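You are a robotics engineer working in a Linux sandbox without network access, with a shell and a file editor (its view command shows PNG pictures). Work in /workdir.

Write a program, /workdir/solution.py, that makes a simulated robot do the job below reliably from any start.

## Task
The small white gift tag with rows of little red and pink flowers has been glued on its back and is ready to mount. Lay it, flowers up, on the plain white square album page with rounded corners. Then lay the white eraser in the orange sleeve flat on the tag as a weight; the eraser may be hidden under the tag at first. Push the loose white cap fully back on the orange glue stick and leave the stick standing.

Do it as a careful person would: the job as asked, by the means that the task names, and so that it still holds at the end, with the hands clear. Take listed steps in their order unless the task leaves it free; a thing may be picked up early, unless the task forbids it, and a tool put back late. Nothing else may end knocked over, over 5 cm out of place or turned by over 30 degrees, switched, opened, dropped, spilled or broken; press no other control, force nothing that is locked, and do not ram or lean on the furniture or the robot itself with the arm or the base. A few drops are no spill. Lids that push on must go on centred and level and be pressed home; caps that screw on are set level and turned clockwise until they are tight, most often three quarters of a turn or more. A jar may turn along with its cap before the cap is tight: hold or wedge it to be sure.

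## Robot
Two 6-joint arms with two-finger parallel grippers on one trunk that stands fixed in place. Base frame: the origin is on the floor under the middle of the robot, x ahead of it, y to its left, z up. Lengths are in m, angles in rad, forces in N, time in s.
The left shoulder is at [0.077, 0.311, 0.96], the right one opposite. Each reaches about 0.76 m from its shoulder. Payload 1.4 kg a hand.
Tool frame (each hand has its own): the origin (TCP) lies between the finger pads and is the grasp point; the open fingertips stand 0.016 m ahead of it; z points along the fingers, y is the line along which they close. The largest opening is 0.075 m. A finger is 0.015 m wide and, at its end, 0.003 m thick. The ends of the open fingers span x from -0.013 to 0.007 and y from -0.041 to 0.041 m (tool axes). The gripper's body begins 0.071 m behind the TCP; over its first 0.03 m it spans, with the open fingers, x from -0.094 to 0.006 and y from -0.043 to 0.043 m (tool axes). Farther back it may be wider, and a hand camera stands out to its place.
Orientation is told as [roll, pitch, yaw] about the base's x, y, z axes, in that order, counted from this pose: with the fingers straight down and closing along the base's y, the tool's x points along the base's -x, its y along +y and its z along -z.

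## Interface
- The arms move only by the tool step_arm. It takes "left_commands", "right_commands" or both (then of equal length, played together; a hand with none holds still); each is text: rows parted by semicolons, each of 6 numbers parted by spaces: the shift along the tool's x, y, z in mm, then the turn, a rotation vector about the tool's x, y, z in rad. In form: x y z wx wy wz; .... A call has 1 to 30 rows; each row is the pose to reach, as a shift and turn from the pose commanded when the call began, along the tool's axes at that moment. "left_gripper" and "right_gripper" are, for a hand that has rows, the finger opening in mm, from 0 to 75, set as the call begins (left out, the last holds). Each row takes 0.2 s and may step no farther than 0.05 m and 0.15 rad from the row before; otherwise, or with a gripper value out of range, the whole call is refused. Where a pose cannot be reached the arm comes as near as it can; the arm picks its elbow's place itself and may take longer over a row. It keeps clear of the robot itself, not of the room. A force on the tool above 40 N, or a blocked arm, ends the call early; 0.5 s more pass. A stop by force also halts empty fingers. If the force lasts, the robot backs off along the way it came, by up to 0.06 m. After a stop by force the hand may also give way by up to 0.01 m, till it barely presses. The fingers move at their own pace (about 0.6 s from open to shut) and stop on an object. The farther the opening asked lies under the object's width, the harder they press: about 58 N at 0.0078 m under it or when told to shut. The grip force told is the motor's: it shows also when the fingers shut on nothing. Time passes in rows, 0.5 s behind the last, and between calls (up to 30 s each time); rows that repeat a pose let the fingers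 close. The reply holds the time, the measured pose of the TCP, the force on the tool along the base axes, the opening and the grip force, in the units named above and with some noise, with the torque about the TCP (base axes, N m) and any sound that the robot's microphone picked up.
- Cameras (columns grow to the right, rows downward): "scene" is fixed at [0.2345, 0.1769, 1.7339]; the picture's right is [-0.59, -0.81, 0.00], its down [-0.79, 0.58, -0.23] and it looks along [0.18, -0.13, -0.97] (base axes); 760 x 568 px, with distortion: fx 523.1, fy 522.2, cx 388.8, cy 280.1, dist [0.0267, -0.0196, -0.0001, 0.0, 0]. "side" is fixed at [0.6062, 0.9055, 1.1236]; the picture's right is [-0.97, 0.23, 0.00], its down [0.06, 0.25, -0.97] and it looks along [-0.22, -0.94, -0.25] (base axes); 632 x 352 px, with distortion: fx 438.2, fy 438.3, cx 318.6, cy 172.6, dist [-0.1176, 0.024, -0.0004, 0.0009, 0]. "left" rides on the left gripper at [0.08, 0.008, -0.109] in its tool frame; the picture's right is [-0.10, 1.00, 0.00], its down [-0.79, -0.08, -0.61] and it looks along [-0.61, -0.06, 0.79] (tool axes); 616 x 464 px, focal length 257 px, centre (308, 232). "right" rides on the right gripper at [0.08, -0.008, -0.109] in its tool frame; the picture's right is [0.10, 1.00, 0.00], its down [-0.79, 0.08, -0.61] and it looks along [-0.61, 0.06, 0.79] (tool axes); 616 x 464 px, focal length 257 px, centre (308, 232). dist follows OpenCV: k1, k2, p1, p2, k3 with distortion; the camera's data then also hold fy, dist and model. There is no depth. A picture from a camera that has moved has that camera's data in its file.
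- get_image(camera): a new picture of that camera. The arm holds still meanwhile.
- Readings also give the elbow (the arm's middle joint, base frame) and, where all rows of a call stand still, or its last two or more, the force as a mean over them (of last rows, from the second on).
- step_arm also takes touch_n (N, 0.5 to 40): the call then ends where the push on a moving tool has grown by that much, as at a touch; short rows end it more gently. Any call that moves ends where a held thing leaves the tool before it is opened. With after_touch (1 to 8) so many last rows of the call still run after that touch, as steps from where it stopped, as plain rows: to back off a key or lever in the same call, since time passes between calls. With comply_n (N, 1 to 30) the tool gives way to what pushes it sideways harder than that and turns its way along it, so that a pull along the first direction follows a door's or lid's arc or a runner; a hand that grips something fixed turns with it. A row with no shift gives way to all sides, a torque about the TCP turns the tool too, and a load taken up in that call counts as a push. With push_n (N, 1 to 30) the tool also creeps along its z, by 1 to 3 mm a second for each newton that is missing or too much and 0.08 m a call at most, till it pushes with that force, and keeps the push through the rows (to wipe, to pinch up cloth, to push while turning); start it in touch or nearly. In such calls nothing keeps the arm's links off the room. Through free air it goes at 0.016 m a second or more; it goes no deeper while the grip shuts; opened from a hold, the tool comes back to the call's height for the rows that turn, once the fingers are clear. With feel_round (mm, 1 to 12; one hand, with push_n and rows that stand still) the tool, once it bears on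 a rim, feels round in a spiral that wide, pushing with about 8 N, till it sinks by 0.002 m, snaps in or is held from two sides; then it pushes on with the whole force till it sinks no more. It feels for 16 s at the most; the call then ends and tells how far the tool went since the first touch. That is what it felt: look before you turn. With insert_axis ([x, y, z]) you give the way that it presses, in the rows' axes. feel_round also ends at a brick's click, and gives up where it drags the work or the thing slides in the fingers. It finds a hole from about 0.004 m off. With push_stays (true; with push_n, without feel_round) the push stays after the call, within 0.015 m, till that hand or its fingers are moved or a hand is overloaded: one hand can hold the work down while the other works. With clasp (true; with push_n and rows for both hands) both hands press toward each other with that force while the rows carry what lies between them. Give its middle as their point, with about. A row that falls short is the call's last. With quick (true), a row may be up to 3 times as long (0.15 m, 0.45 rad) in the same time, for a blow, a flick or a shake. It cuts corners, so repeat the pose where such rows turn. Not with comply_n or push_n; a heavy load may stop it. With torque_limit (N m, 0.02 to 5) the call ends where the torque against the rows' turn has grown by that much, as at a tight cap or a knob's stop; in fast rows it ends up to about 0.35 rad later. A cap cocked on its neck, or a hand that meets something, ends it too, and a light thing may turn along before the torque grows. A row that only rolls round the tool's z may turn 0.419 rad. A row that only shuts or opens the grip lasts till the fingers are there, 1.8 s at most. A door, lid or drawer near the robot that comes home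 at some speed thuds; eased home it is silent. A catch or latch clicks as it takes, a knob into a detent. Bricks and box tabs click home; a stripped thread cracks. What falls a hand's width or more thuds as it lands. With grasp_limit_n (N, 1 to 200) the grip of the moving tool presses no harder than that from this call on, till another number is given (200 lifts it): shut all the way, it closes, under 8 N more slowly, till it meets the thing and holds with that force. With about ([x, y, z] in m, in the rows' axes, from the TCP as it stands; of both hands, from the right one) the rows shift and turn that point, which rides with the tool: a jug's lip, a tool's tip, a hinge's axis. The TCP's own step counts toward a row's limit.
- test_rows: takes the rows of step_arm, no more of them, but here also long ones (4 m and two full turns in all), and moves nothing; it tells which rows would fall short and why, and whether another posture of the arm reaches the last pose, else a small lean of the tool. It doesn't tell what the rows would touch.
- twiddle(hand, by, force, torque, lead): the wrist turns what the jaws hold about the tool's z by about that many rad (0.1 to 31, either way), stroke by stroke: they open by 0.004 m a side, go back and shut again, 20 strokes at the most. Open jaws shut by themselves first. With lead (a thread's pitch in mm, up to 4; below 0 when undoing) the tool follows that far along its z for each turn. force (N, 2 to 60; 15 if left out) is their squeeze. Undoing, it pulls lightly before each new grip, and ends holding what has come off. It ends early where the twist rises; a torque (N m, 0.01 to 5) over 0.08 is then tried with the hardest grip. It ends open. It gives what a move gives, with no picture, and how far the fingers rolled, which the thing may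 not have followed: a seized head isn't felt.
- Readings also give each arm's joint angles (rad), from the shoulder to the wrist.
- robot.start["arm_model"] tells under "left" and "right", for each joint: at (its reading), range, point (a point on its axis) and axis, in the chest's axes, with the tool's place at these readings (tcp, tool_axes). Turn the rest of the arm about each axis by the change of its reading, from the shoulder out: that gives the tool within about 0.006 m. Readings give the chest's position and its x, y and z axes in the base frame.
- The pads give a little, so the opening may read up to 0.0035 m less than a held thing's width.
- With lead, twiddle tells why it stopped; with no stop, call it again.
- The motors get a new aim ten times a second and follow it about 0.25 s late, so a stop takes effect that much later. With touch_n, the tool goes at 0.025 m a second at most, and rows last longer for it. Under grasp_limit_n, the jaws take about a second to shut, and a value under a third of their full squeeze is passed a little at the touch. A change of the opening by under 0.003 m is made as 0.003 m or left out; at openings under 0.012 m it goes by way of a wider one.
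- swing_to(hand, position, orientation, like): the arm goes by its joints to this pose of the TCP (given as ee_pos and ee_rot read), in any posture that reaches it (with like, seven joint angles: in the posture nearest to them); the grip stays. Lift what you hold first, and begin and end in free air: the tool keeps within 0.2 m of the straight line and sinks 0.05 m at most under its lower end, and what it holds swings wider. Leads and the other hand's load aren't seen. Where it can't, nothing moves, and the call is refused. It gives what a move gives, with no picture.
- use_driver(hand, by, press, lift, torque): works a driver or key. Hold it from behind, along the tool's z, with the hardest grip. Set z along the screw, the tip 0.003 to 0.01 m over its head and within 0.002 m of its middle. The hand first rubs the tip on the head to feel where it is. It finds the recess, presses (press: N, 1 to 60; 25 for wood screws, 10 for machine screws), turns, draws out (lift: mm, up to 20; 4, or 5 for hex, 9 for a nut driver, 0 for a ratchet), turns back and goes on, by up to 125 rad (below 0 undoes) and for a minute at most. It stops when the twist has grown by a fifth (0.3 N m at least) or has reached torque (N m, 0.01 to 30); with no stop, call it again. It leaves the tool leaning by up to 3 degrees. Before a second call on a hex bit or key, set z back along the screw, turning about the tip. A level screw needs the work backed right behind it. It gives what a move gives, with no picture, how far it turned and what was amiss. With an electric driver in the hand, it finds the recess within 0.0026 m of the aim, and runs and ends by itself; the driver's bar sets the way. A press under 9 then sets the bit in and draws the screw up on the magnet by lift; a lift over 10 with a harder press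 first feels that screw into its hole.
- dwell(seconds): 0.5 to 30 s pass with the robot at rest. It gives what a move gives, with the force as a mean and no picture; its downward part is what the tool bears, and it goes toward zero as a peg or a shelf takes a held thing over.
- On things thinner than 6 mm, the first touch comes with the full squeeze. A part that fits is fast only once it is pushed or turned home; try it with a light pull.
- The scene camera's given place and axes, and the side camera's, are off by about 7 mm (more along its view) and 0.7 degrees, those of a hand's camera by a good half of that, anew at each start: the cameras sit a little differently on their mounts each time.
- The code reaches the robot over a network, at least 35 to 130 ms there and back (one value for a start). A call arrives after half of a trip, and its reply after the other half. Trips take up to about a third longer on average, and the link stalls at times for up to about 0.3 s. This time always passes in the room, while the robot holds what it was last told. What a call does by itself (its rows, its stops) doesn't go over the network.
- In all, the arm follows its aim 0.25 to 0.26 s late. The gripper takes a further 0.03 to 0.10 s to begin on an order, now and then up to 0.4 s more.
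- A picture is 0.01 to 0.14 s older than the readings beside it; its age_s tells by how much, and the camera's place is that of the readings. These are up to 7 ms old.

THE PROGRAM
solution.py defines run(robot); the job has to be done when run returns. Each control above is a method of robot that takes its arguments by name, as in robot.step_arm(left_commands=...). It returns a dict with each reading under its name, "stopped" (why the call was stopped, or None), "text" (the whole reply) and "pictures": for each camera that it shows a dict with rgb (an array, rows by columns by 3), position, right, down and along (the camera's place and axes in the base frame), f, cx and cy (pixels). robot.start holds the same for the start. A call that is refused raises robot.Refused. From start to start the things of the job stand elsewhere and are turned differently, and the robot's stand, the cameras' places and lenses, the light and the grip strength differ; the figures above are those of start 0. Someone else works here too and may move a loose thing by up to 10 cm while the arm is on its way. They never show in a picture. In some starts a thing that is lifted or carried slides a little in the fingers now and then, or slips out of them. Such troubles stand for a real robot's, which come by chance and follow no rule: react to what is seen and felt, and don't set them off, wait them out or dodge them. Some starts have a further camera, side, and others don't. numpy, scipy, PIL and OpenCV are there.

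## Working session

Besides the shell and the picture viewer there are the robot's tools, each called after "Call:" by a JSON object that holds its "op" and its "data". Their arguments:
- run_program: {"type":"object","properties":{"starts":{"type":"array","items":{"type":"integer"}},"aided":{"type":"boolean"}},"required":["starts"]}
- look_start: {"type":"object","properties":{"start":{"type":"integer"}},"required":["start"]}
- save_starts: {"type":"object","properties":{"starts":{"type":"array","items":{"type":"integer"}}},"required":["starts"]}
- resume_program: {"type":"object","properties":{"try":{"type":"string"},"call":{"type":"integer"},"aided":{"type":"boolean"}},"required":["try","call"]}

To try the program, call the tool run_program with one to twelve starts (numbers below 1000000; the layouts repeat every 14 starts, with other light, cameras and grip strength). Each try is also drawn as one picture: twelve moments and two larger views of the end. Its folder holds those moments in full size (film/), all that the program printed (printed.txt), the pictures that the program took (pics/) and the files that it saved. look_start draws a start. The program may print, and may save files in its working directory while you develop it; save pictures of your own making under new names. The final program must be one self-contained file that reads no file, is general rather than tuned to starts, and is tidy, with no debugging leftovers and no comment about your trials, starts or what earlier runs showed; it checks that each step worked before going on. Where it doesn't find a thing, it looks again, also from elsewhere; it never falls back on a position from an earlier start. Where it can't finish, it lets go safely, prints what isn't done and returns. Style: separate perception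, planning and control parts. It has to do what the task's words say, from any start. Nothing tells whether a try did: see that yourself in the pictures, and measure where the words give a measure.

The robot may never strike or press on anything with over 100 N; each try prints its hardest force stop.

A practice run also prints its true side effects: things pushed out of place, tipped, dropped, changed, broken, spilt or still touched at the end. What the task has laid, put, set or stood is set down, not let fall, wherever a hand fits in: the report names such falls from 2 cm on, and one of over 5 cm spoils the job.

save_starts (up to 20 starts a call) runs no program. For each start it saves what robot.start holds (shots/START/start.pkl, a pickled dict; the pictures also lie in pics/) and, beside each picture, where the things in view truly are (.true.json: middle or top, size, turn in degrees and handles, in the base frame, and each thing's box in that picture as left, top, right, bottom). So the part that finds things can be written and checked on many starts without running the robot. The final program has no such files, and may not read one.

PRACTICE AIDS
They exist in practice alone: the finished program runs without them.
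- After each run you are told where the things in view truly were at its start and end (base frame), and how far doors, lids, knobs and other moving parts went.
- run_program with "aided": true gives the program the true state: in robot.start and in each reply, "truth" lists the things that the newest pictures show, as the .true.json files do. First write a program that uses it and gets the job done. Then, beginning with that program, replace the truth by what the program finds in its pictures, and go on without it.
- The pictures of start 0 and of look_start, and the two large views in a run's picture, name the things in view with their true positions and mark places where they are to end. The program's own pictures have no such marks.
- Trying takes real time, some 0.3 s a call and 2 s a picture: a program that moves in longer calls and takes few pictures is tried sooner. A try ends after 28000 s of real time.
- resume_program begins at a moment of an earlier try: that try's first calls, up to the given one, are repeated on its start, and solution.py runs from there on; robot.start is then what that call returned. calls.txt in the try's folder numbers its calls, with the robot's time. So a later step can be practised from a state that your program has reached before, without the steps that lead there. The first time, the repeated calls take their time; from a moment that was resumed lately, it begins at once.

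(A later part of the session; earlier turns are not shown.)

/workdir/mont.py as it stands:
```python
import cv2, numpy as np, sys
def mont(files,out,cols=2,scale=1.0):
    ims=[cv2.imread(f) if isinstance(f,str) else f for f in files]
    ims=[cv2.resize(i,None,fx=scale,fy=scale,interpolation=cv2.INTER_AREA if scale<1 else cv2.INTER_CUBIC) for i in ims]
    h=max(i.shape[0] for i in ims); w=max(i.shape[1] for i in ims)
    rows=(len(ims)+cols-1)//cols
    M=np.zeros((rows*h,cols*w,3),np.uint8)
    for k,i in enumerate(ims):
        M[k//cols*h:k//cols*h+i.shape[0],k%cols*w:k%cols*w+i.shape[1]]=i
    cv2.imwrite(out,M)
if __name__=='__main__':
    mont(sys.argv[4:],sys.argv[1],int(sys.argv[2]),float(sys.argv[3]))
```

View /workdir/v/c.png

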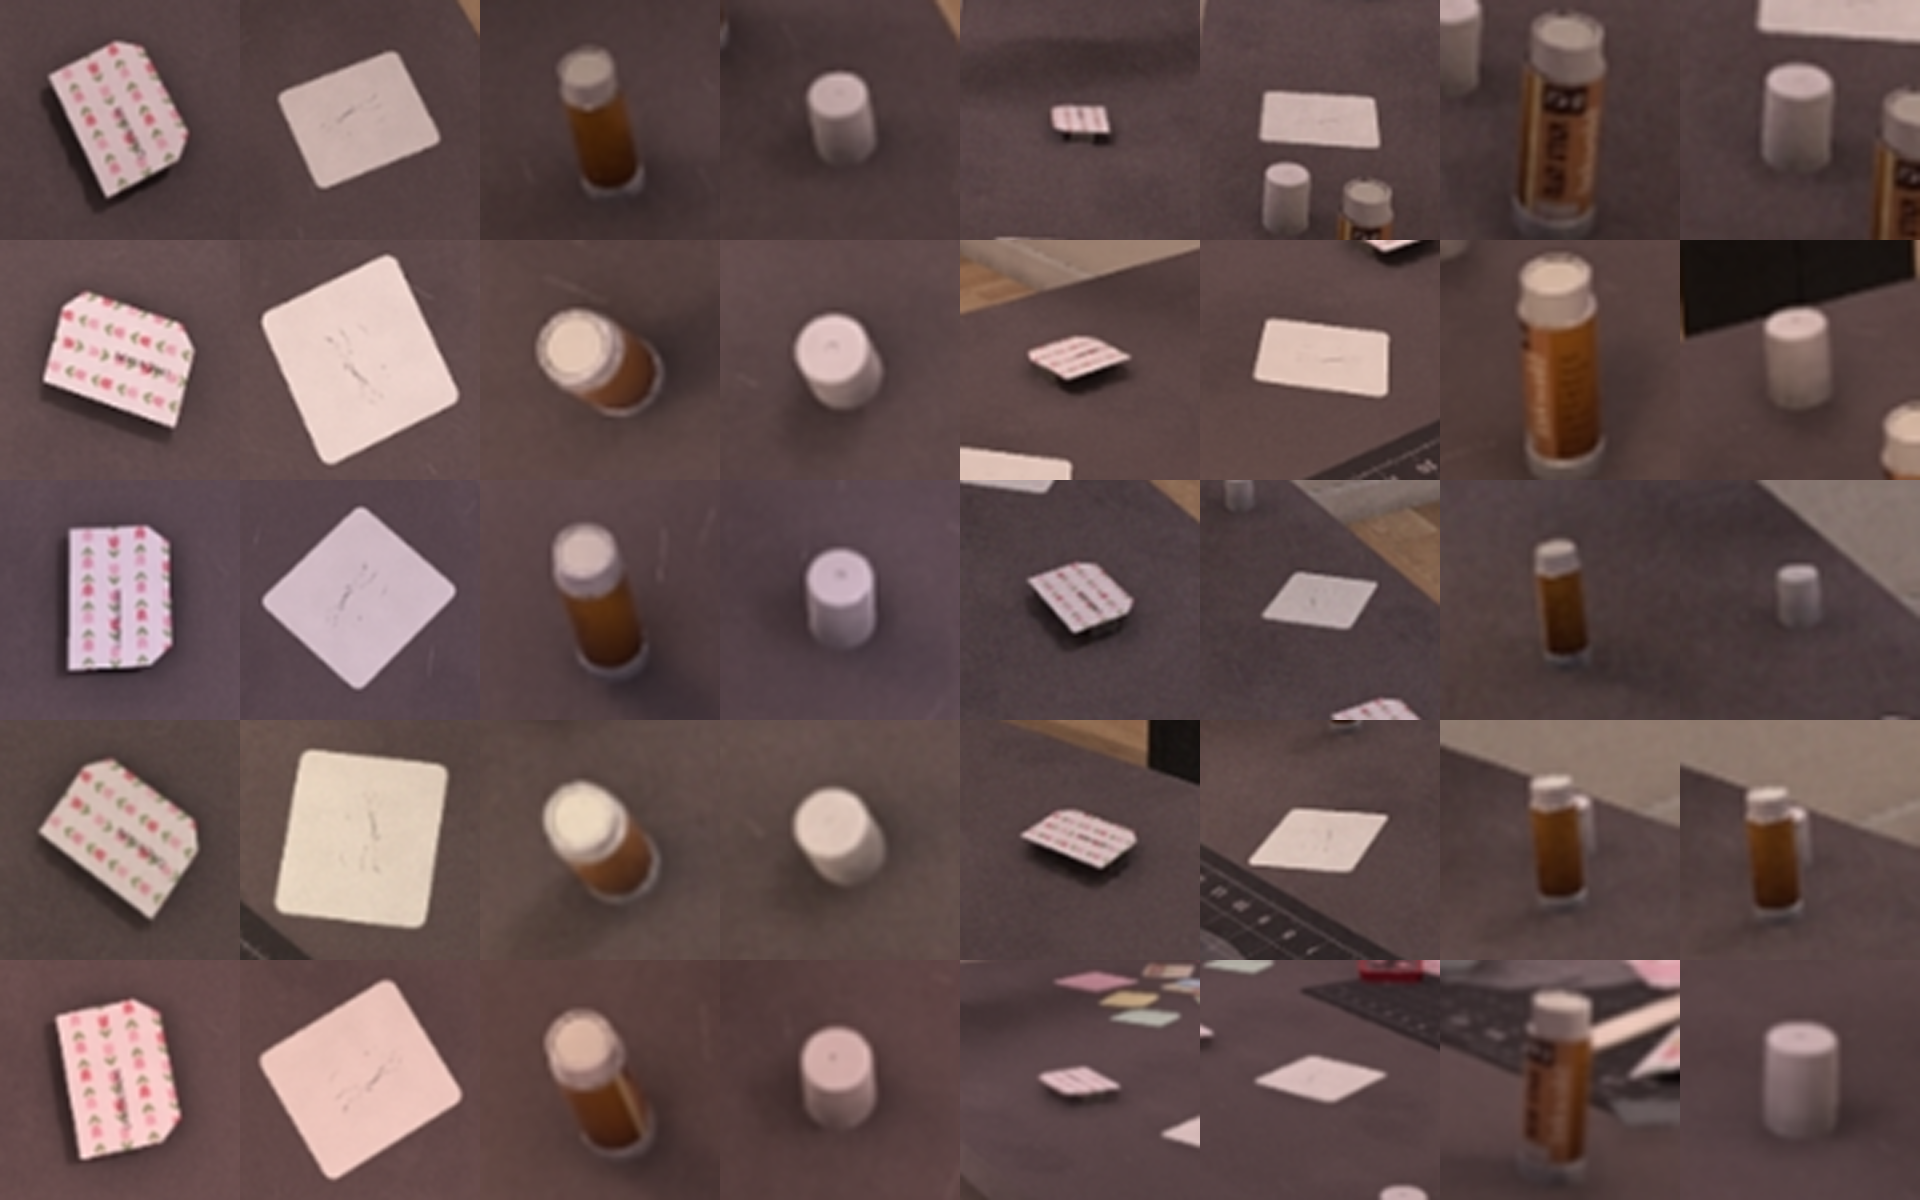

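View /workdir/v/m3.png

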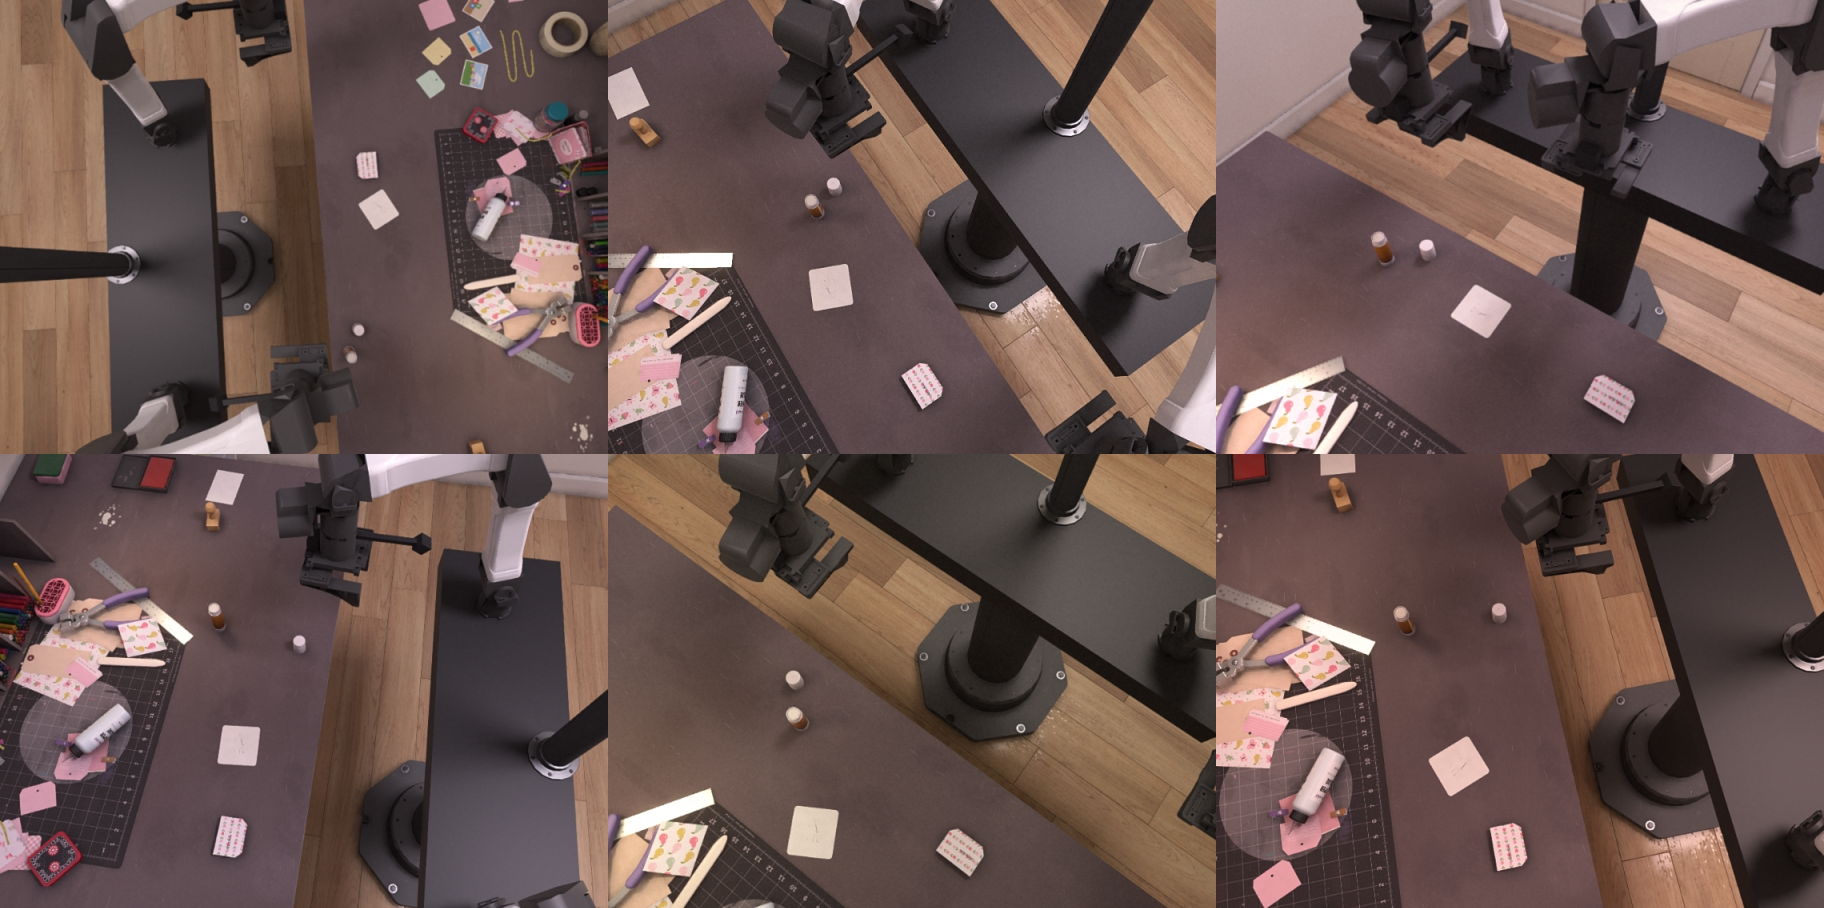

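```bash
cd /workdir; mkdir -p dev; cat > dev/kin.py <<'E'
import numpy as np
from scipy.spatial.transform import Rotation as Rot
from scipy.optimize import least_squares
R0=np.diag([-1.,1,-1])
def rotv(v): return Rot.from_rotvec(v).as_matrix()
def logR(R): return Rot.from_matrix(R).as_rotvec()
def rpy2R(r): return Rot.from_euler('xyz',r).as_matrix()@R0
def R2rpy(R): return Rot.from_matrix(R@R0).as_euler('xyz')
class Arm:
    def __init__(s,start,hand):
        m=start['arm_model'][hand]
        s.at=np.array(m['at']); s.rng=np.array(m['range']); s.pt=np.array(m['point']); s.ax=np.array(m['axis'])
        s.tcp=np.array(m['tcp']); s.R=Rot.from_matrix(np.array(m['tool_axes']).T).as_matrix()
        s.cp=np.array(start['chest position']); s.cR=np.array(start['chest axes']).T
        s.J=[i for i in range(7) if s.rng[i,1]>s.rng[i,0]]
    def fk(s,q,full=False):
        R=np.eye(3); p=np.zeros(3); pts=[];axs=[]
        for i in s.J:
            a=s.ax[i]/np.linalg.norm(s.ax[i])
            pts.append(s.cR@(R@s.pt[i]+p)+s.cp); axs.append(s.cR@R@a)
            Ri=rotv(a*(q[i]-s.at[i])); pi=s.pt[i]-Ri@s.pt[i]
            p=R@pi+p; R=R@Ri
        P=s.cR@(R@s.tcp+p)+s.cp; RR=s.cR@R@s.R
        return (P,RR,np.array(pts),np.array(axs)) if full else (P,RR)
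    def ik(s,p,R,q0=None):
        q=np.array(s.at if q0 is None else q0,float)
        for it in range(60):
            P,RR,pts,axs=s.fk(q,True)
            e=np.r_[p-P,0.3*logR(R@RR.T)]
            if np.linalg.norm(e)<1e-5: break
            Jm=np.vstack([np.cross(axs,P-pts).T,0.3*axs.T])
            dq=np.linalg.solve(Jm.T@Jm+1e-4*np.eye(6),Jm.T@e)
            dq*=min(1,0.4/np.abs(dq).max())
            q[s.J]=np.clip(q[s.J]+dq,s.rng[s.J,0],s.rng[s.J,1])
        return q,np.linalg.norm(e)
def frame(z,y):
    z=np.array(z,float);z/=np.linalg.norm(z);y=np.array(y,float);y-=z*(y@z);y/=np.linalg.norm(y)
    return np.c_[np.cross(y,z),y,z]
def zdir(yaw,dip): return np.array([np.cos(dip)*np.cos(yaw),np.cos(dip)*np.sin(yaw),-np.sin(dip)])
E
cat > dev/t1.py <<'E'
import pickle,sys; sys.path.insert(0,'dev')
from kin import *
np.set_printoptions(precision=3,suppress=True,linewidth=160)
d=pickle.load(open('shots/0/start.pkl','rb'))
L=Arm(d,'left');Rr=Arm(d,'right')
for s in [6,7,15]:
    e=pickle.load(open(f'shots/{s}/start.pkl','rb'))
    print(L.fk(np.array(e['left_joint angles']))[0],e['left_ee_pos'],R2rpy(L.fk(np.array(e['left_joint angles']))[1]),e['left_ee_rot'])
for tag in [(0.42,0.26),(0.52,0.21)]:
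  for dip in [0,15,30,45]:
    for sg in [1,-1]:
        R=frame(zdir(0,np.radians(dip)),[0,0,sg])
        q,e=L.ik(np.r_[tag,0.772],R)
        print(tag,dip,sg,q,round(e,4), L.fk(q,True)[2][:,2])
for pg in [(0.674,-0.007),(0.586,-0.077),(0.446,0.028)]:
  yaw=np.arctan2(pg[1]-0.3,pg[0]-0.06)
  for dip in [15,30,45,60,75,90]:
    o=[]
    for y in [[0,0,1],[0,0,-1],[-np.sin(yaw),np.cos(yaw),0]]:
        if dip==90 and y[2]!=0: y=[np.cos(yaw)*y[2],np.sin(yaw)*y[2],0]
        R=frame(zdir(yaw,np.radians(dip)),y)
        q,e=L.ik(np.r_[pg,0.772],R); o.append((round(e,4),round(q[3],2)))
    print(pg,dip,np.array(o).ravel())
E
python3 dev/t1.py
```

```text
[0.262 0.079 1.026] [0.2621, 0.0788, 1.0262] [ 0.004 -0.003 -0.004] [0.003, -0.005, -0.005]
[0.27  0.044 0.993] [0.2705, 0.0436, 0.993] [-0.002 -0.009 -0.005] [-0.002, -0.009, -0.005]
[0.261 0.078 0.993] [0.2608, 0.0779, 0.9929] [-0.012  0.    -0.003] [-0.012, 0.0, -0.004]
(0.42, 0.26) 0 1 [ 0.424  1.501  0.     3.054 -1.536  2.002 -1.571] 0.5199 [0.919 0.96  0.978 0.881 0.812 0.775]
(0.42, 0.26) 0 -1 [ 1.611  2.059  0.     2.956 -1.463  3.107  2.059] 0.4842 [0.919 0.96  0.836 0.852 0.768 0.783]
(0.42, 0.26) 15 1 [ 0.399  1.15   0.     2.836 -1.536  1.956 -1.461] 0.2182 [0.919 0.96  1.068 0.86  0.828 0.778]
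(0.42, 0.26) 15 -1 [-0.021  1.167  0.     3.054 -1.536  1.55   1.565] 0.3252 [0.919 0.96  1.064 0.895 0.846 0.797]
(0.42, 0.26) 30 1 [ 0.37   0.805  0.     2.742 -1.421  1.89  -1.379] 0.0 [0.919 0.96  1.143 0.894 0.889 0.837]
(0.42, 0.26) 30 -1 [-0.019  0.84   0.     2.8   -1.536  1.554  1.561] 0.0039 [0.919 0.96  1.136 0.892 0.889 0.837]
(0.42, 0.26) 45 1 [ 0.333  0.516  0.     2.644 -0.776  1.804 -1.331] 0.0 [0.919 0.96  1.189 0.943 0.917 0.865]
(0.42, 0.26) 45 -1 [-0.017  0.507  0.     2.707 -0.858  1.559  1.559] 0.0 [0.919 0.96  1.191 0.942 0.918 0.865]
(0.52, 0.21) 0 1 [ 0.428  1.315  0.     2.256 -1.536  1.999 -1.57 ] 0.1688 [0.919 0.96  1.027 0.779 0.781 0.731]
(0.52, 0.21) 0 -1 [ 0.155  1.306  0.     2.498 -1.536  1.726  1.571] 0.2697 [0.919 0.96  1.029 0.799 0.782 0.729]
(0.52, 0.21) 15 1 [ 0.42   1.064  0.     2.293 -1.501  1.976 -1.456] 0.0 [0.919 0.96  1.088 0.836 0.853 0.806]
(0.52, 0.21) 15 -1 [ 0.152  1.072  0.     2.394 -1.536  1.718  1.611] 0.0366 [0.919 0.96  1.086 0.835 0.846 0.797]
(0.52, 0.21) 30 1 [ 0.401  0.83   0.     2.288 -0.988  1.915 -1.362] 0.0 [0.919 0.96  1.138 0.894 0.889 0.837]
(0.52, 0.21) 30 -1 [ 0.144  0.815  0.     2.394 -1.11   1.696  1.643] 0.0 [0.919 0.96  1.141 0.892 0.889 0.838]
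(0.52, 0.21) 45 1 [ 0.373  0.701  0.     2.153 -0.462  1.831 -1.301] 0.0 [0.919 0.96  1.162 0.944 0.916 0.865]
(0.52, 0.21) 45 -1 [ 0.133  0.66   0.     2.263 -0.563  1.665  1.665] 0.0 [0.919 0.96  1.168 0.942 0.917 0.865]
(0.674, -0.007) 15 [0.   1.23 0.   1.23 0.   1.24]
(0.674, -0.007) 30 [0.   1.14 0.   1.14 0.   0.98]
(0.674, -0.007) 45 [0.    0.77  0.    0.76  0.011 0.54 ]
(0.674, -0.007) 60 [0.031 0.49  0.028 0.6   0.066 0.43 ]
(0.674, -0.007) 75 [0.085 0.43  0.085 0.43  0.123 0.09 ]
(0.674, -0.007) 90 [0.141 0.09  0.141 0.43  0.18  0.03 ]
(0.586, -0.077) 15 [0.   1.51 0.   1.51 0.   1.52]
(0.586, -0.077) 30 [0.   1.44 0.   1.44 0.   1.33]
(0.586, -0.077) 45 [0.   1.19 0.   1.19 0.   0.9 ]
(0.586, -0.077) 60 [0.    0.58  0.    0.57  0.028 0.55 ]
(0.586, -0.077) 75 [0.046 0.56  0.049 0.03  0.087 0.43 ]
(0.586, -0.077) 90 [0.105 0.43  0.103 0.51  0.144 0.43 ]
(0.446, 0.028) 15 [0.017 2.35  0.017 2.35  0.    2.39 ]
(0.446, 0.028) 30 [0.   2.34 0.   2.34 0.   2.29]
(0.446, 0.028) 45 [0.   2.21 0.   2.21 0.   2.08]
(0.446, 0.028) 60 [0.   1.97 0.   1.97 0.   1.77]
(0.446, 0.028) 75 [0.   1.64 0.   1.64 0.   1.37]
(0.446, 0.028) 90 [0.   1.21 0.   1.21 0.   0.76]
```

```bash
cd /workdir; cat > dev/lib.py <<'E'
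import pickle,time
np.set_printoptions(precision=4,suppress=True,linewidth=160)
LOG=[]
class H:
    def __init__(s,robot,hand):
        s.r=robot;s.h=hand;s.last=robot.start
    def pose(s): return np.array(s.last[s.h+'_ee_pos']),rpy2R(s.last[s.h+'_ee_rot'])
    def note(s,r,tag=''):
        s.last=r
        h=s.h
        print(tag,'t',r['t'],'p',r[h+'_ee_pos'],'rot',r[h+'_ee_rot'],'F',r[h+'_force'],'w',r[h+'_width'],'gf',r[h+'_grip_force'],'stop',r['stopped'],'pics',list(r.get('pictures',{})))
        return r
    def rel(s,dp,dR=np.zeros(3),step=0.03,rstep=0.12,hold=0,grip=None,**kw):
        p,R=s.pose()
        a=R.T@np.array(dp,float); w=R.T@np.array(dR,float)
        n=max(1,int(np.ceil(np.linalg.norm(a)/step)),int(np.ceil(np.linalg.norm(w)/rstep)))
        rows=[np.r_[a*1000*k/n,w*k/n] for k in range(1,n+1)]; rows+=[rows[-1]]*hold
        args={s.h+'_commands':'; '.join(' '.join('%.4f'%x for x in r) for r in rows)}
        if grip is not None: args[s.h+'_gripper']=grip
        return s.note(s.r.step_arm(**args,**kw),'rel')
    def to(s,P,RR,**kw):
        p,R=s.pose()
        return s.rel(np.array(P)-p,logR(RR@R.T),**kw)
    def grip(s,w,n=3,**kw): return s.rel([0,0,0],hold=n,grip=w,**kw)
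    def swing(s,P,RR,like=None):
        kw={} if like is None else {'like':[float(x) for x in like]}
        return s.note(s.r.swing_to(hand=s.h,position=[float(x) for x in P],orientation=[float(x) for x in R2rpy(RR)],**kw),'swing')
def shot(robot,cam,name):
    r=robot.get_image(camera=cam)
    LOG.append((name,cam,{k:v for k,v in r.items()}))
    pickle.dump(LOG,open('log.pkl','wb'))
    return r
def truth(r): return {t['name']:t for t in (r['truth']['things'] if isinstance(r['truth'],dict) else r['truth'])}
E
cat > dev/e1.py <<'E'
def run(robot):
    print(type(robot.start['truth']),robot.start['truth'])
    T=truth(robot.start)
    L=H(robot,'left'); A=Arm(robot.start,'left')
    tag=np.array(T['floral tag']['centre'])
    R=frame(zdir(0,np.radians(35)),[0,0,1])
    P=tag+[-0.06,0,0.08]
    q,e=A.ik(P,R); print(q,e)
    t=time.time()
    r=L.swing(P,R,q); print(r['text'],time.time()-t)
    t=time.time()
    r=L.to(P,R); print(r['text'],time.time()-t, r.keys())
    t=time.time()
    for c in ['left','scene','side']: r=shot(robot,c,'a')
    print(r['text'],time.time()-t)
    for w in [20,0]:
        L.grip(w)
        for c in ['left','side']: r=shot(robot,c,'w%d'%w)
E
cat dev/kin.py dev/lib.py dev/e1.py > solution.py
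```

```text
(no output)
```

Call:
{"op": "run_program", "data": {"starts": [0], "aided": true}}

```text
start 0: the program ran to its end; ended at 7 s after 11 calls; force stops 0; side effects: none; picture: runs/002_start0/film.png
truly, at the start (base frame, m): floral tag middle [0.549, 0.26, 0.772], turned -90.0 degrees; album page middle [0.501, -0.004, 0.76], turned -84.0 degrees; eraser middle [0.55, 0.26, 0.766], turned -90.0 degrees; glue stick middle [0.564, -0.086, 0.803], turned 30.0 degrees; glue stick cap middle [0.49, -0.15, 0.777], turned -90.0 degrees; glue core middle [0.564, -0.086, 0.823], slid to -0.0 (shut 0.0, open 0.012); glue stick knob middle [0.564, -0.086, 0.764], turned to -0.0 degrees (shut 0.0, open 720.0)
truly, at the end (base frame, m): floral tag middle [0.549, 0.26, 0.772], turned -90.0 degrees; album page middle [0.501, -0.004, 0.76], turned -84.0 degrees; eraser middle [0.55, 0.26, 0.766], turned -90.0 degrees; glue stick middle [0.564, -0.086, 0.803], turned 30.0 degrees; glue stick cap middle [0.49, -0.15, 0.777], turned -90.0 degrees; glue core middle [0.564, -0.086, 0.823], slid to -0.0 (shut 0.0, open 0.012); plain gift tag middle [0.733, 0.465, 0.76], turned 121.0 degrees; glue stick knob middle [0.564, -0.086, 0.764], turned to -0.0 degrees (shut 0.0, open 720.0); sewing clip middle [0.817, 0.152, 0.765], turned 4.0 degrees; tag end middle [0.756, 0.479, 0.76], turned to 0.0 degrees (shut 0.0, open 80.0); clip jaw middle [0.819, 0.152, 0.768], turned to 2.0 degrees (shut 0.0, open 32.0); tin lid middle [0.851, 0.342, 0.774], turned to -0.0 degrees (shut 0.0, open 115.0); eyelet tin middle [0.851, 0.342, 0.767], turned -127.0 degrees; glue bottle middle [0.851, 0.114, 0.782], turned 146.0 degrees; booklet middle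 [0.864, 0.143, 0.763], turned -78.0 degrees; booklet cover middle [0.864, 0.142, 0.764], turned to -0.0 degrees (shut 0.0, open 178.0)
truly, parts that move: glue core slides from 0 (shut) to 12 (open) mm: -0 at the start, -0 to -0 on the way, -0 at the end; glue stick knob turns from 0 (shut) to 720 (open) degrees: -0 at the start, -0 to -0 on the way, -0 at the end; tag end turns from 0 (shut) to 80 (open) degrees: 0 at the start, 0 to 0 on the way, 0 at the end; clip jaw turns from 0 (shut) to 32 (open) degrees: 2 at the start, 2 to 2 on the way, 2 at the end; tin lid turns from 0 (shut) to 115 (open) degrees: -0 at the start, -0 to -0 on the way, -0 at the end; booklet cover turns from 0 (shut) to 178 (open) degrees: -0 at the start, -0 to -0 on the way, -0 at the end
, 'now': -0.0, 'shut_open': [0.0, 720.0]}]
[ 0.2788  0.3637  0.      2.4725 -0.636   1.7983 -1.4079] 2.045537945799892e-06
swing t 1.5 p [0.4919, 0.2601, 0.8571] rot [0.97, -0.012, -1.566] F [-2.7, 0.4, 3.1] w 0.0751 gf 0.0 stop None pics []
t: 1.5
left_ee_pos: [0.4919, 0.2601, 0.8571]
left_ee_rot: [0.97, -0.012, -1.566]
left_force: [-2.7, 0.4, 3.1]
left_wrist_torque: [-0.09, -0.01, -0.07]
left_width: 0.0751
left_grip_force: 0.0
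left_joint angles: [0.276, 0.354, 0.0, 2.464, -0.632, 1.796, -1.398]
left_elbow: [0.1669, 0.2688, 1.208]
right_ee_pos: [0.3034, -0.137, 0.9923]
right_ee_rot: [0.007, 0.0, 0.004]
right_force: [-0.7, 1.0, -0.2]
right_wrist_torque: [0.04, 0.02, -0.01]
right_width: 0.0751
right_grip_force: 0.1
right_joint angles: [0.513, 0.222, 0.0, 1.531, 1.388, 1.566, 0.51]
right_elbow: [0.1279, -0.2622, 1.2178]
chest position: [0.0, -0.0001, 0.9598]
chest axes: [[1.0, 0.0, 0.0], [0.0, 1.0, 0.0], [0.0, 0.0, 1.0]] 2.19339656829834
rel t 2.4 p [0.4871, 0.2603, 0.8499] rot [0.958, 0.0, -1.573] F [-0.9, 0.7, 4.0] w 0.0751 gf 0.1 stop None pics []
t: 2.4
left_ee_pos: [0.4871, 0.2603, 0.8499]
left_ee_rot: [0.958, 0.0, -1.573]
left_force: [-0.9, 0.7, 4.0]
left_wrist_torque: [-0.06, 0.11, -0.03]
left_width: 0.0751
left_grip_force: 0.1
left_joint angles: [0.279, 0.367, 0.0, 2.482, -0.648, 1.796, -1.408]
left_elbow: [0.1701, 0.268, 1.206]
right_ee_pos: [0.3034, -0.137, 0.9923]
right_ee_rot: [0.007, 0.0, 0.004]
right_force: [0.3, 0.6, 0.1]
right_wrist_torque: [0.0, 0.04, 0.01]
right_width: 0.0751
right_grip_force: 0.0
right_joint angles: [0.513, 0.222, 0.0, 1.531, 1.388, 1.566, 0.51]
right_elbow: [0.1279, -0.2622, 1.2178]
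left joints allow a turn about the tool's z of: [0.524, -3.491]
chest position: [0.0, -0.0001, 0.9598]
chest axes: [[1.0, 0.0, 0.0], [0.0, 1.0, 0.0], [0.0, 0.0, 1.0]] 0.8772778511047363 dict_keys(['stopped', 'text', 't', 'left_ee_pos', 'left_ee_rot', 'left_force', 'left_wrist_torque', 'left_width', 'left_grip_force', 'left_joint angles', 'left_elbow', 'right_ee_pos', 'right_ee_rot', 'right_force', 'right_wrist_torque', 'right_width', 'right_grip_force', 'right_joint angles', 'right_elbow', "left joints allow a turn about the tool's z of", 'chest position', 'chest axes', 'truth', 'pictures'])
taken 5.073280572891235
rel t 4.6 p [0.4865, 0.2598, 0.8488] rot [0.955, 0.003, -1.573] F [-1.3, 0.9, 1.4] w 0.0196 gf 0.0 stop None pics []
rel t 6.5 p [0.4865, 0.2603, 0.8487] rot [0.955, 0.003, -1.573] F [-0.4, 0.5, 0.7] w 0.0 gf 44.6 stop None pics []
```

```bash
cd /workdir; ls -R runs/002_start0; cat runs/002_start0/calls.txt; head -c 1500 runs/002_start0/printed.txt; python3 mont.py v/a.png 3 1 $(ls runs/002_start0/pics/*.png | grep -v 000_)
```

```text
runs/002_start0:
calls.txt
film
film.png
log.pkl
pics
printed.txt
solution.py

runs/002_start0/film:
00_0s.png
01_0s.png
02_0s.png
03_3s.png
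04_3s.png
05_3s.png
06_3s.png
07_3s.png
08_3s.png
09_7s.png
10_7s.png
11_7s.png

runs/002_start0/pics:
000_left.json
000_left.png
000_right.json
000_right.png
000_scene.json
000_scene.png
000_side.json
000_side.png
003_left.json
003_left.png
004_scene.json
004_scene.png
005_side.json
005_side.png
007_left.json
007_left.png
008_side.json
008_side.png
010_left.json
010_left.png
011_side.json
011_side.png
1 1.5 s swing_to
2 2.4 s step_arm
3 2.5 s get_image
4 2.6 s get_image
5 2.8 s get_image
6 4.6 s step_arm
7 4.8 s get_image
8 4.9 s get_image
9 6.5 s step_arm
10 6.7 s get_image
11 6.8 s get_image
<class 'list'> [{'name': 'floral tag', 'centre': [0.549, 0.26, 0.772], 'size': [0.068, 0.05, 0.0], 'yaw': -90.0, 'tilt': 0, 'foot_top_z': [0.772, 0.772]}, {'name': 'album page', 'centre': [0.501, -0.004, 0.76], 'size': [0.08, 0.076, 0.0], 'yaw': -84.0, 'tilt': 0, 'foot_top_z': [0.76, 0.76]}, {'name': 'eraser', 'centre': [0.55, 0.26, 0.766], 'size': [0.062, 0.022, 0.012], 'yaw': -90.0, 'tilt': 0, 'foot_top_z': [0.76, 0.772]}, {'name': 'glue stick', 'centre': [0.564, -0.086, 0.803], 'size': [0.026, 0.026, 0.067], 'yaw': 30.0, 'tilt': 0, 'foot_top_z': [0.769, 0.836]}, {'name': 'glue stick cap', 'centre': [0.49, -0.15, 0.777], 'size': [0.026, 0.026, 0.034], 'yaw': -90.0, 'tilt': 0, 'foot_top_z': [0.76, 0.793]}, {'name': 'glue core', 'centre': [0.564, -0.086, 0.823], 'moves': 'slides', 'axis': [0.0, 0.0, 1.0], 'now': -0.0, 'shut_open': [0.0, 0.012]}, {'name': 'glue stick knob', 'centre': [0.564, -0.086, 0.764], 'handles': [[0.564, -0.086, 0.764]], 'moves': 'turns', 'axis': [0.0, 0.0, 1.0], 'pivot': [0.564, -0.086, 0.76], 'now': -0.0, 'shut_open': [0.0, 720.0]}]
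[ 0.2788  0.3637  0.      2.4725 -0.636   1.7983 -1.4079] 2.045537945799892e-06
swing t 1.5 p [0.4919, 0.2601, 0.8571] rot [0.97, -0.012, -1.566] F [-2.7, 0.4, 3.1] w 0.0751 gf 0.0 stop None pics []
t: 1.5
left_ee_pos: [0.4919, 0.2601, 0.8571]
left_ee_rot: [0.97, -0.012, -1.566]
left_force: [-2.7, 0.4, 3.1]
left_wrist_torque: [-0.09, -0.01, -0.07]
left_width: 0.0751
left_grip_force: 0.0
left_joint angles: [0.276, 0.354, 0.0
```

View /workdir/v/a.png

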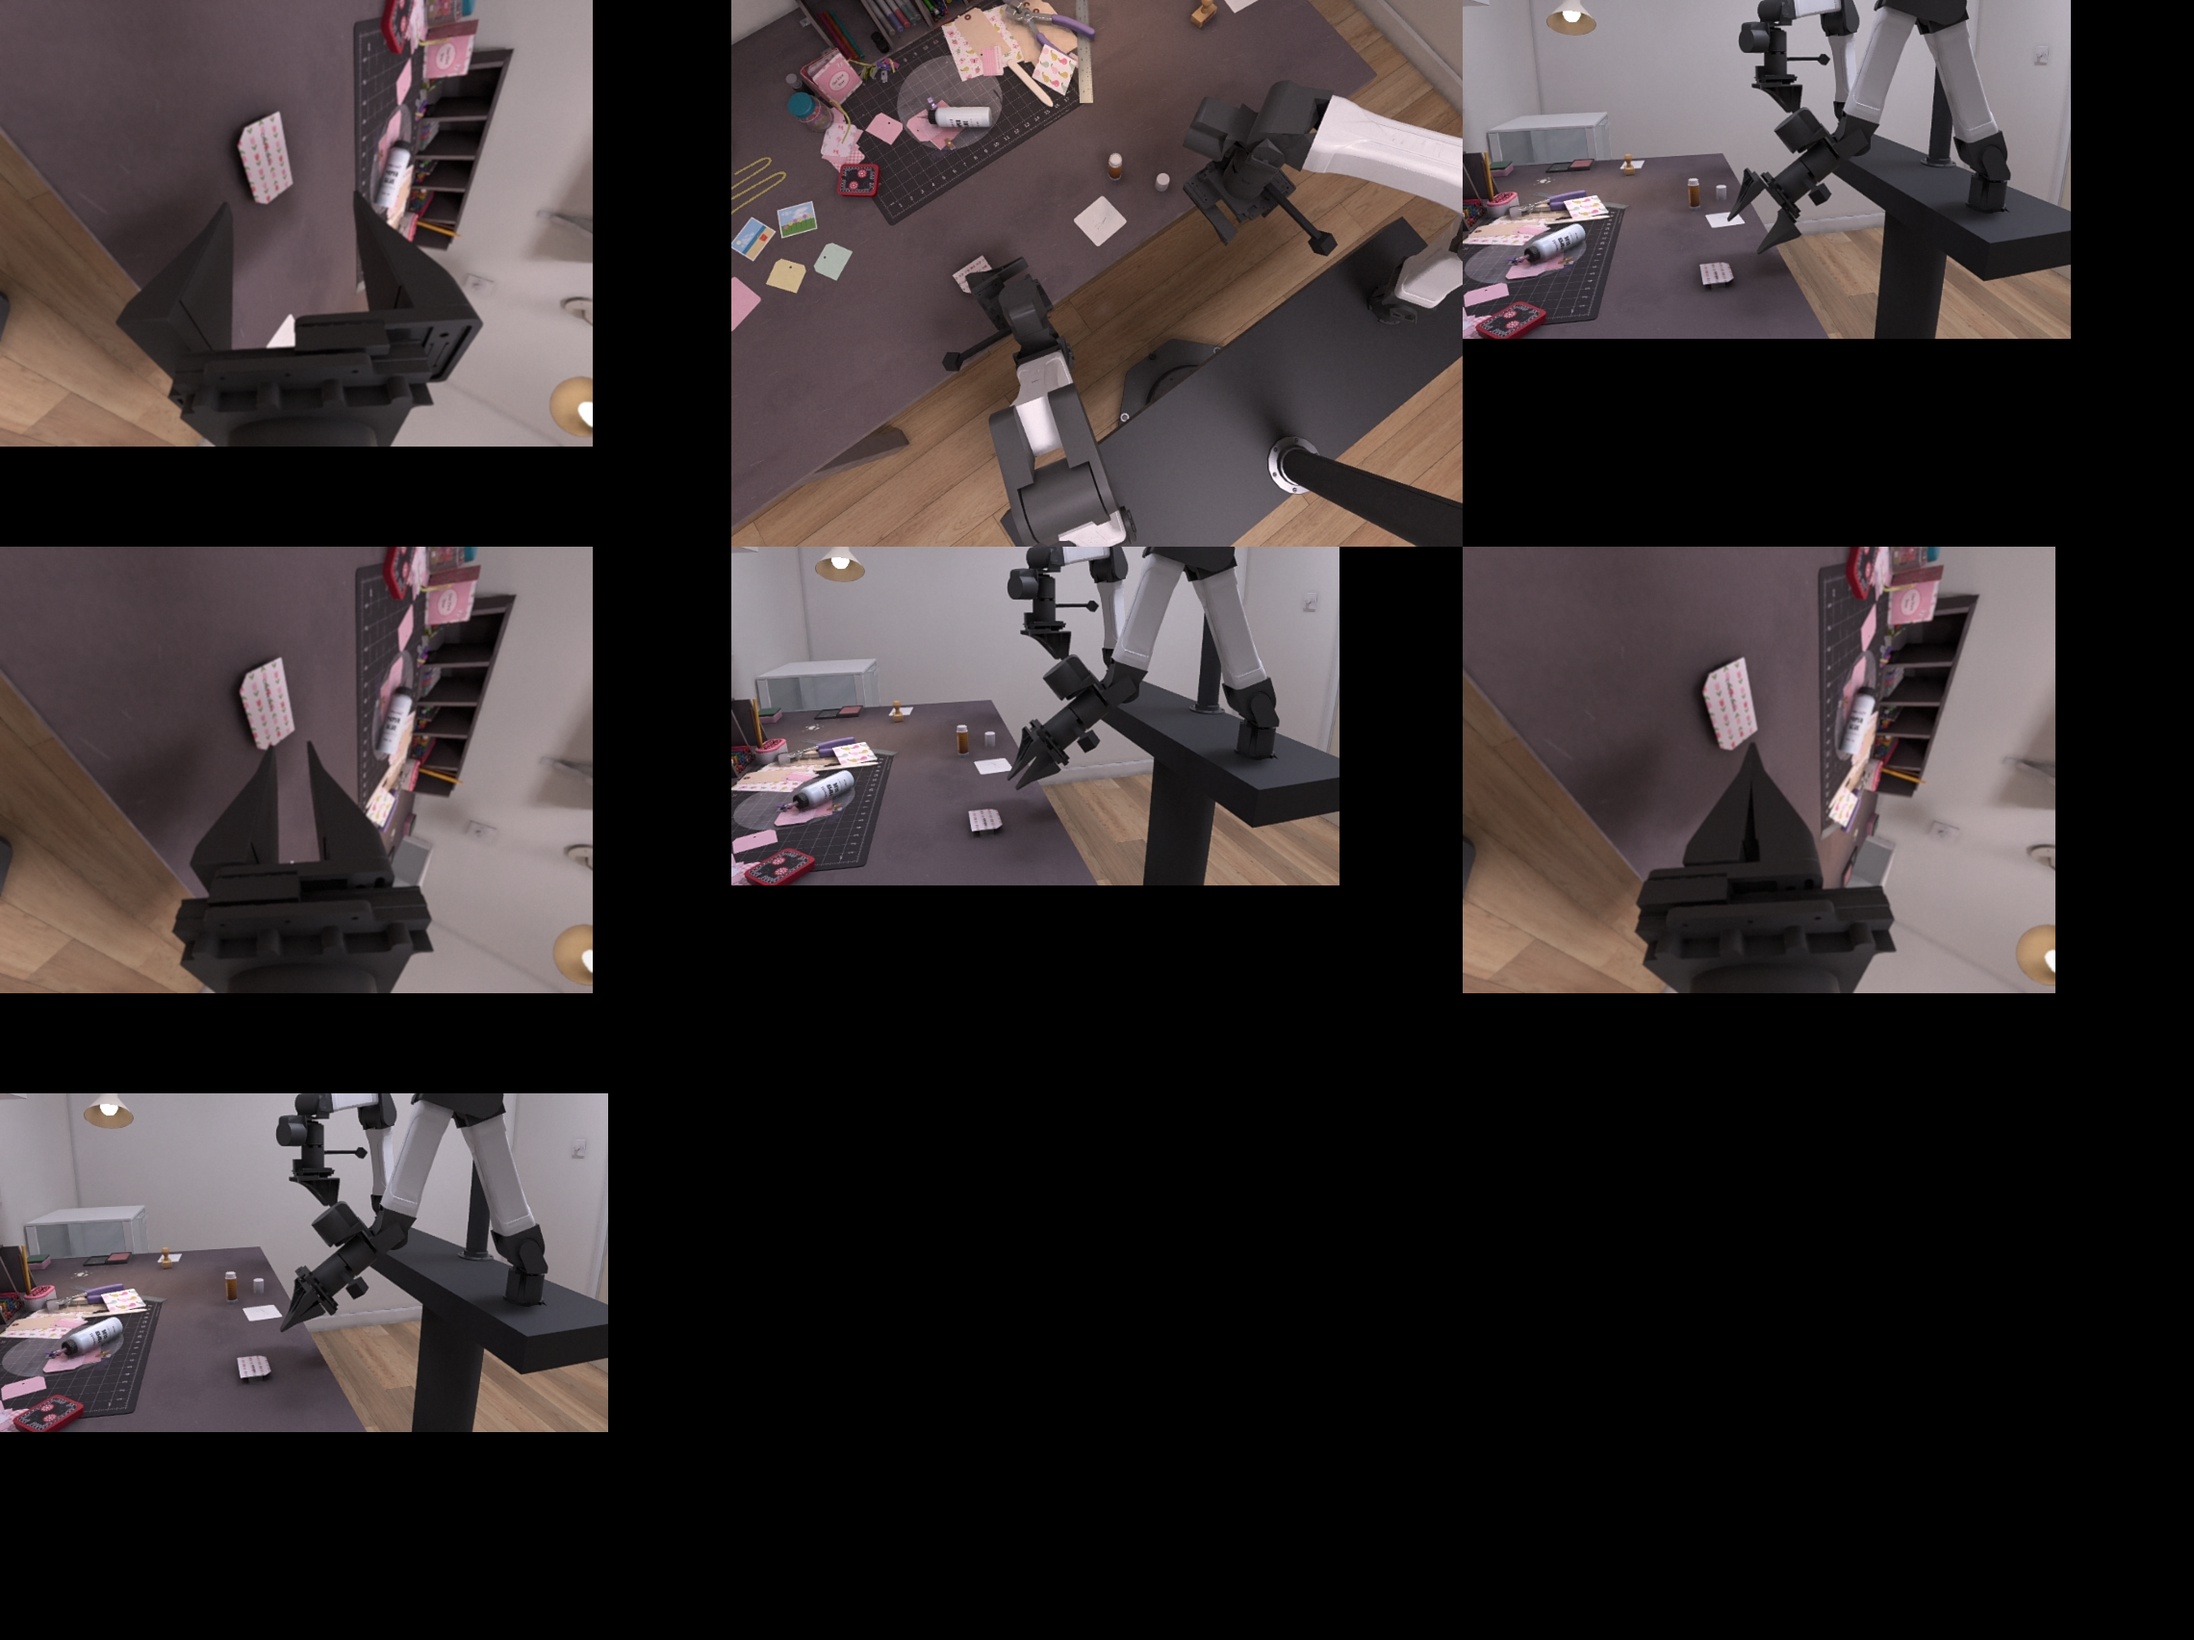

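```bash
cd /workdir; python3 -c "
import pickle,sys,numpy as np
sys.path.insert(0,'dev')
from kin import *
np.set_printoptions(precision=4,suppress=True,linewidth=200)
for s in range(20):
    d=pickle.load(open(f'shots/{s}/start.pkl','rb'))
    for h in ['left','right']:
        p=d['pictures'][h]; R=rpy2R(d[h+'_ee_rot']); P=np.array(d[h+'_ee_pos'])
        print(s,h,p['rgb'].shape,p['f'],p['cx'],p['cy'],p.get('dist'),R.T@(p['position']-P),R.T@p['right'],R.T@p['along'])
"
python3 - <<'E'
import cv2
from mont import mont
ims=[]
for s,h in [(0,'left'),(1,'left'),(2,'right'),(3,'right'),(5,'left'),(12,'right')]:
    im=cv2.imread(f'shots/{s}/pics/000_{h}.png')[170:400,80:530]
    im=(255*(im/255.)**0.6).astype('uint8')
    ims.append(im)
mont(ims,'v/a.png',2,2)
E
```

```text
0 left (464, 616, 3) 256.8 308.0 232.0 None [ 0.0795  0.0079 -0.1078] [-0.0993  0.9951  0.0011] [-0.6101 -0.0618  0.7898]
0 right (464, 616, 3) 256.8 308.0 232.0 None [ 0.0803 -0.0078 -0.1104] [0.0955 0.9955 0.0012] [-0.6099  0.0576  0.7904]
1 left (464, 616, 3) 256.8 308.0 232.0 None [ 0.0801  0.0085 -0.1085] [-0.0983  0.9951  0.0002] [-0.6085 -0.0603  0.7913]
1 right (464, 616, 3) 256.8 308.0 232.0 None [ 0.0799 -0.0078 -0.1104] [ 0.097   0.9953 -0.0015] [-0.6085  0.0605  0.7912]
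2 left (464, 616, 3) 256.8 308.0 232.0 None [ 0.0806  0.0068 -0.1079] [-0.0968  0.9953  0.0004] [-0.6103 -0.0596  0.79  ]
2 right (464, 616, 3) 256.8 308.0 232.0 None [ 0.0801 -0.0076 -0.1109] [0.0976 0.9952 0.0008] [-0.6088  0.0592  0.7912]
3 left (464, 616, 3) 256.8 308.0 232.0 None [ 0.0791  0.0079 -0.1083] [-0.0977  0.9953 -0.0012] [-0.6089 -0.0588  0.7911]
3 right (464, 616, 3) 256.8 308.0 232.0 None [ 0.0805 -0.0081 -0.1105] [0.0987 0.9951 0.0001] [-0.6093  0.0605  0.7906]
4 left (464, 616, 3) 256.8 308.0 232.0 None [ 0.0796  0.0076 -0.1083] [-0.0979  0.9953 -0.0006] [-0.6084 -0.0594  0.7914]
4 right (464, 616, 3) 256.8 308.0 232.0 None [ 0.0802 -0.008  -0.1106] [ 0.0976  0.9952 -0.001 ] [-0.6082  0.0605  0.7914]
5 left (464, 616, 3) 256.8 308.0 232.0 None [ 0.08    0.0088 -0.1079] [-0.0995  0.995   0.0006] [-0.6091 -0.0615  0.7906]
5 right (464, 616, 3) 256.8 308.0 232.0 None [ 0.0799 -0.0082 -0.1107] [ 0.0963  0.9953 -0.0011] [-0.6096  0.0598  0.7905]
6 left (464, 616, 3) 256.8 308.0 232.0 None [ 0.0807  0.0075 -0.1083] [-0.0971  0.9953  0.0004] [-0.609  -0.0598  0.7909]
6 right (464, 616, 3) 256.8 308.0 232.0 None [ 0.0797 -0.0078 -0.1103] [0.0974 0.9953 0.0009] [-0.6092  0.059   0.7909]
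7 left (464, 616, 3) 256.8 308.0 232.0 None [ 0.0797  0.0084 -0.1083] [-0.0977  0.9952 -0.0014] [-0.6092 -0.0586  0.7908]
7 right (464, 616, 3) 256.8 308.0 232.0 None [ 0.0801 -0.0077 -0.1102] [0.0964 0.9954 0.0001] [-0.6091  0.059   0.7909]
8 left (464, 616, 3) 256.8 308.0 232.0 None [ 0.0801  0.0068 -0.1078] [-0.0974  0.9952  0.002 ] [-0.609  -0.0612  0.7907]
8 right (464, 616, 3) 256.8 308.0 232.0 None [ 0.0805 -0.0075 -0.1107] [0.0972 0.9953 0.0017] [-0.6097  0.0581  0.7905]
9 left (464, 616, 3) 256.8 308.0 232.0 None [ 0.0795  0.0071 -0.1082] [-0.0977  0.9952 -0.0002] [-0.6092 -0.0596  0.7907]
9 right (464, 616, 3) 256.8 308.0 232.0 None [ 0.0806 -0.0079 -0.1108] [ 0.097   0.9952 -0.0012] [-0.6095  0.0604  0.7904]
10 left (464, 616, 3) 256.8 308.0 232.0 None [ 0.0801  0.0084 -0.1085] [-0.0968  0.9953 -0.001 ] [-0.6088 -0.0584  0.7912]
10 right (464, 616, 3) 256.8 308.0 232.0 None [ 0.0797 -0.0078 -0.1104] [0.0996 0.995  0.0001] [-0.609   0.061   0.7907]
11 left (464, 616, 3) 256.8 308.0 232.0 None [ 0.08    0.007  -0.1078] [-0.0957  0.9955 -0.0006] [-0.6086 -0.0579  0.7915]
11 right (464, 616, 3) 256.8 308.0 232.0 None [ 0.0803 -0.0077 -0.1106] [ 0.0978  0.9951 -0.    ] [-0.6083  0.0599  0.7915]
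12 left (464, 616, 3) 256.8 308.0 232.0 None [ 0.0797  0.008  -0.1085] [-0.0963  0.9954 -0.0001] [-0.6099 -0.0588  0.7903]
12 right (464, 616, 3) 256.8 308.0 232.0 None [ 0.0793 -0.0079 -0.1087] [0.0981 0.9952 0.0011] [-0.6097  0.0592  0.7903]
13 left (464, 616, 3) 256.8 308.0 232.0 None [ 0.0801  0.0069 -0.1082] [-0.0973  0.9953  0.0004] [-0.6093 -0.0599  0.7907]
13 right (464, 616, 3) 256.8 308.0 232.0 None [ 0.0804 -0.0076 -0.1107] [0.0966 0.9953 0.0018] [-0.609   0.0577  0.7911]
14 left (464, 616, 3) 256.8 308.0 232.0 None [ 0.0807  0.0073 -0.1077] [-0.0989  0.9951  0.0005] [-0.6099 -0.0612  0.7902]
14 right (464, 616, 3) 256.8 308.0 232.0 None [ 0.0803 -0.0074 -0.1106] [0.0962 0.9954 0.0013] [-0.609   0.0578  0.7911]
15 left (464, 616, 3) 256.8 308.0 232.0 None [ 0.0799  0.0086 -0.1082] [-0.0962  0.9954  0.0004] [-0.6082 -0.0592  0.7916]
15 right (464, 616, 3) 256.8 308.0 232.0 None [ 0.0799 -0.0079 -0.1106] [0.0973 0.9953 0.0009] [-0.6079  0.0588  0.7918]
16 left (464, 616, 3) 256.8 308.0 232.0 None [ 0.0807  0.0073 -0.108 ] [-0.0995  0.995  -0.0017] [-0.6107 -0.0597  0.7896]
16 right (464, 616, 3) 256.8 308.0 232.0 None [ 0.08   -0.0074 -0.1109] [ 0.0962  0.9954 -0.001 ] [-0.6112  0.0599  0.7893]
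17 left (464, 616, 3) 256.8 308.0 232.0 None [ 0.0799  0.0084 -0.1085] [-0.0976  0.9952 -0.0007] [-0.6097 -0.0593  0.7905]
17 right (464, 616, 3) 256.8 308.0 232.0 None [ 0.0797 -0.0084 -0.1105] [ 0.0985  0.9951 -0.0009] [-0.6094  0.061   0.7905]
18 left (464, 616, 3) 256.8 308.0 232.0 None [ 0.08    0.0087 -0.1081] [-0.0961  0.9954 -0.0004] [-0.6105 -0.0586  0.7899]
18 right (464, 616, 3) 256.8 308.0 232.0 None [ 0.0796 -0.0083 -0.1111] [ 0.0981  0.9952 -0.    ] [-0.6101  0.0602  0.79  ]
19 left (464, 616, 3) 256.8 308.0 232.0 None [ 0.0792  0.0077 -0.1082] [-0.0996  0.9951  0.0003] [-0.6102 -0.0612  0.7898]
19 right (464, 616, 3) 256.8 308.0 232.0 None [ 0.0801 -0.0082 -0.1109] [ 0.0965  0.9953 -0.0004] [-0.6095  0.0595  0.7905]
```

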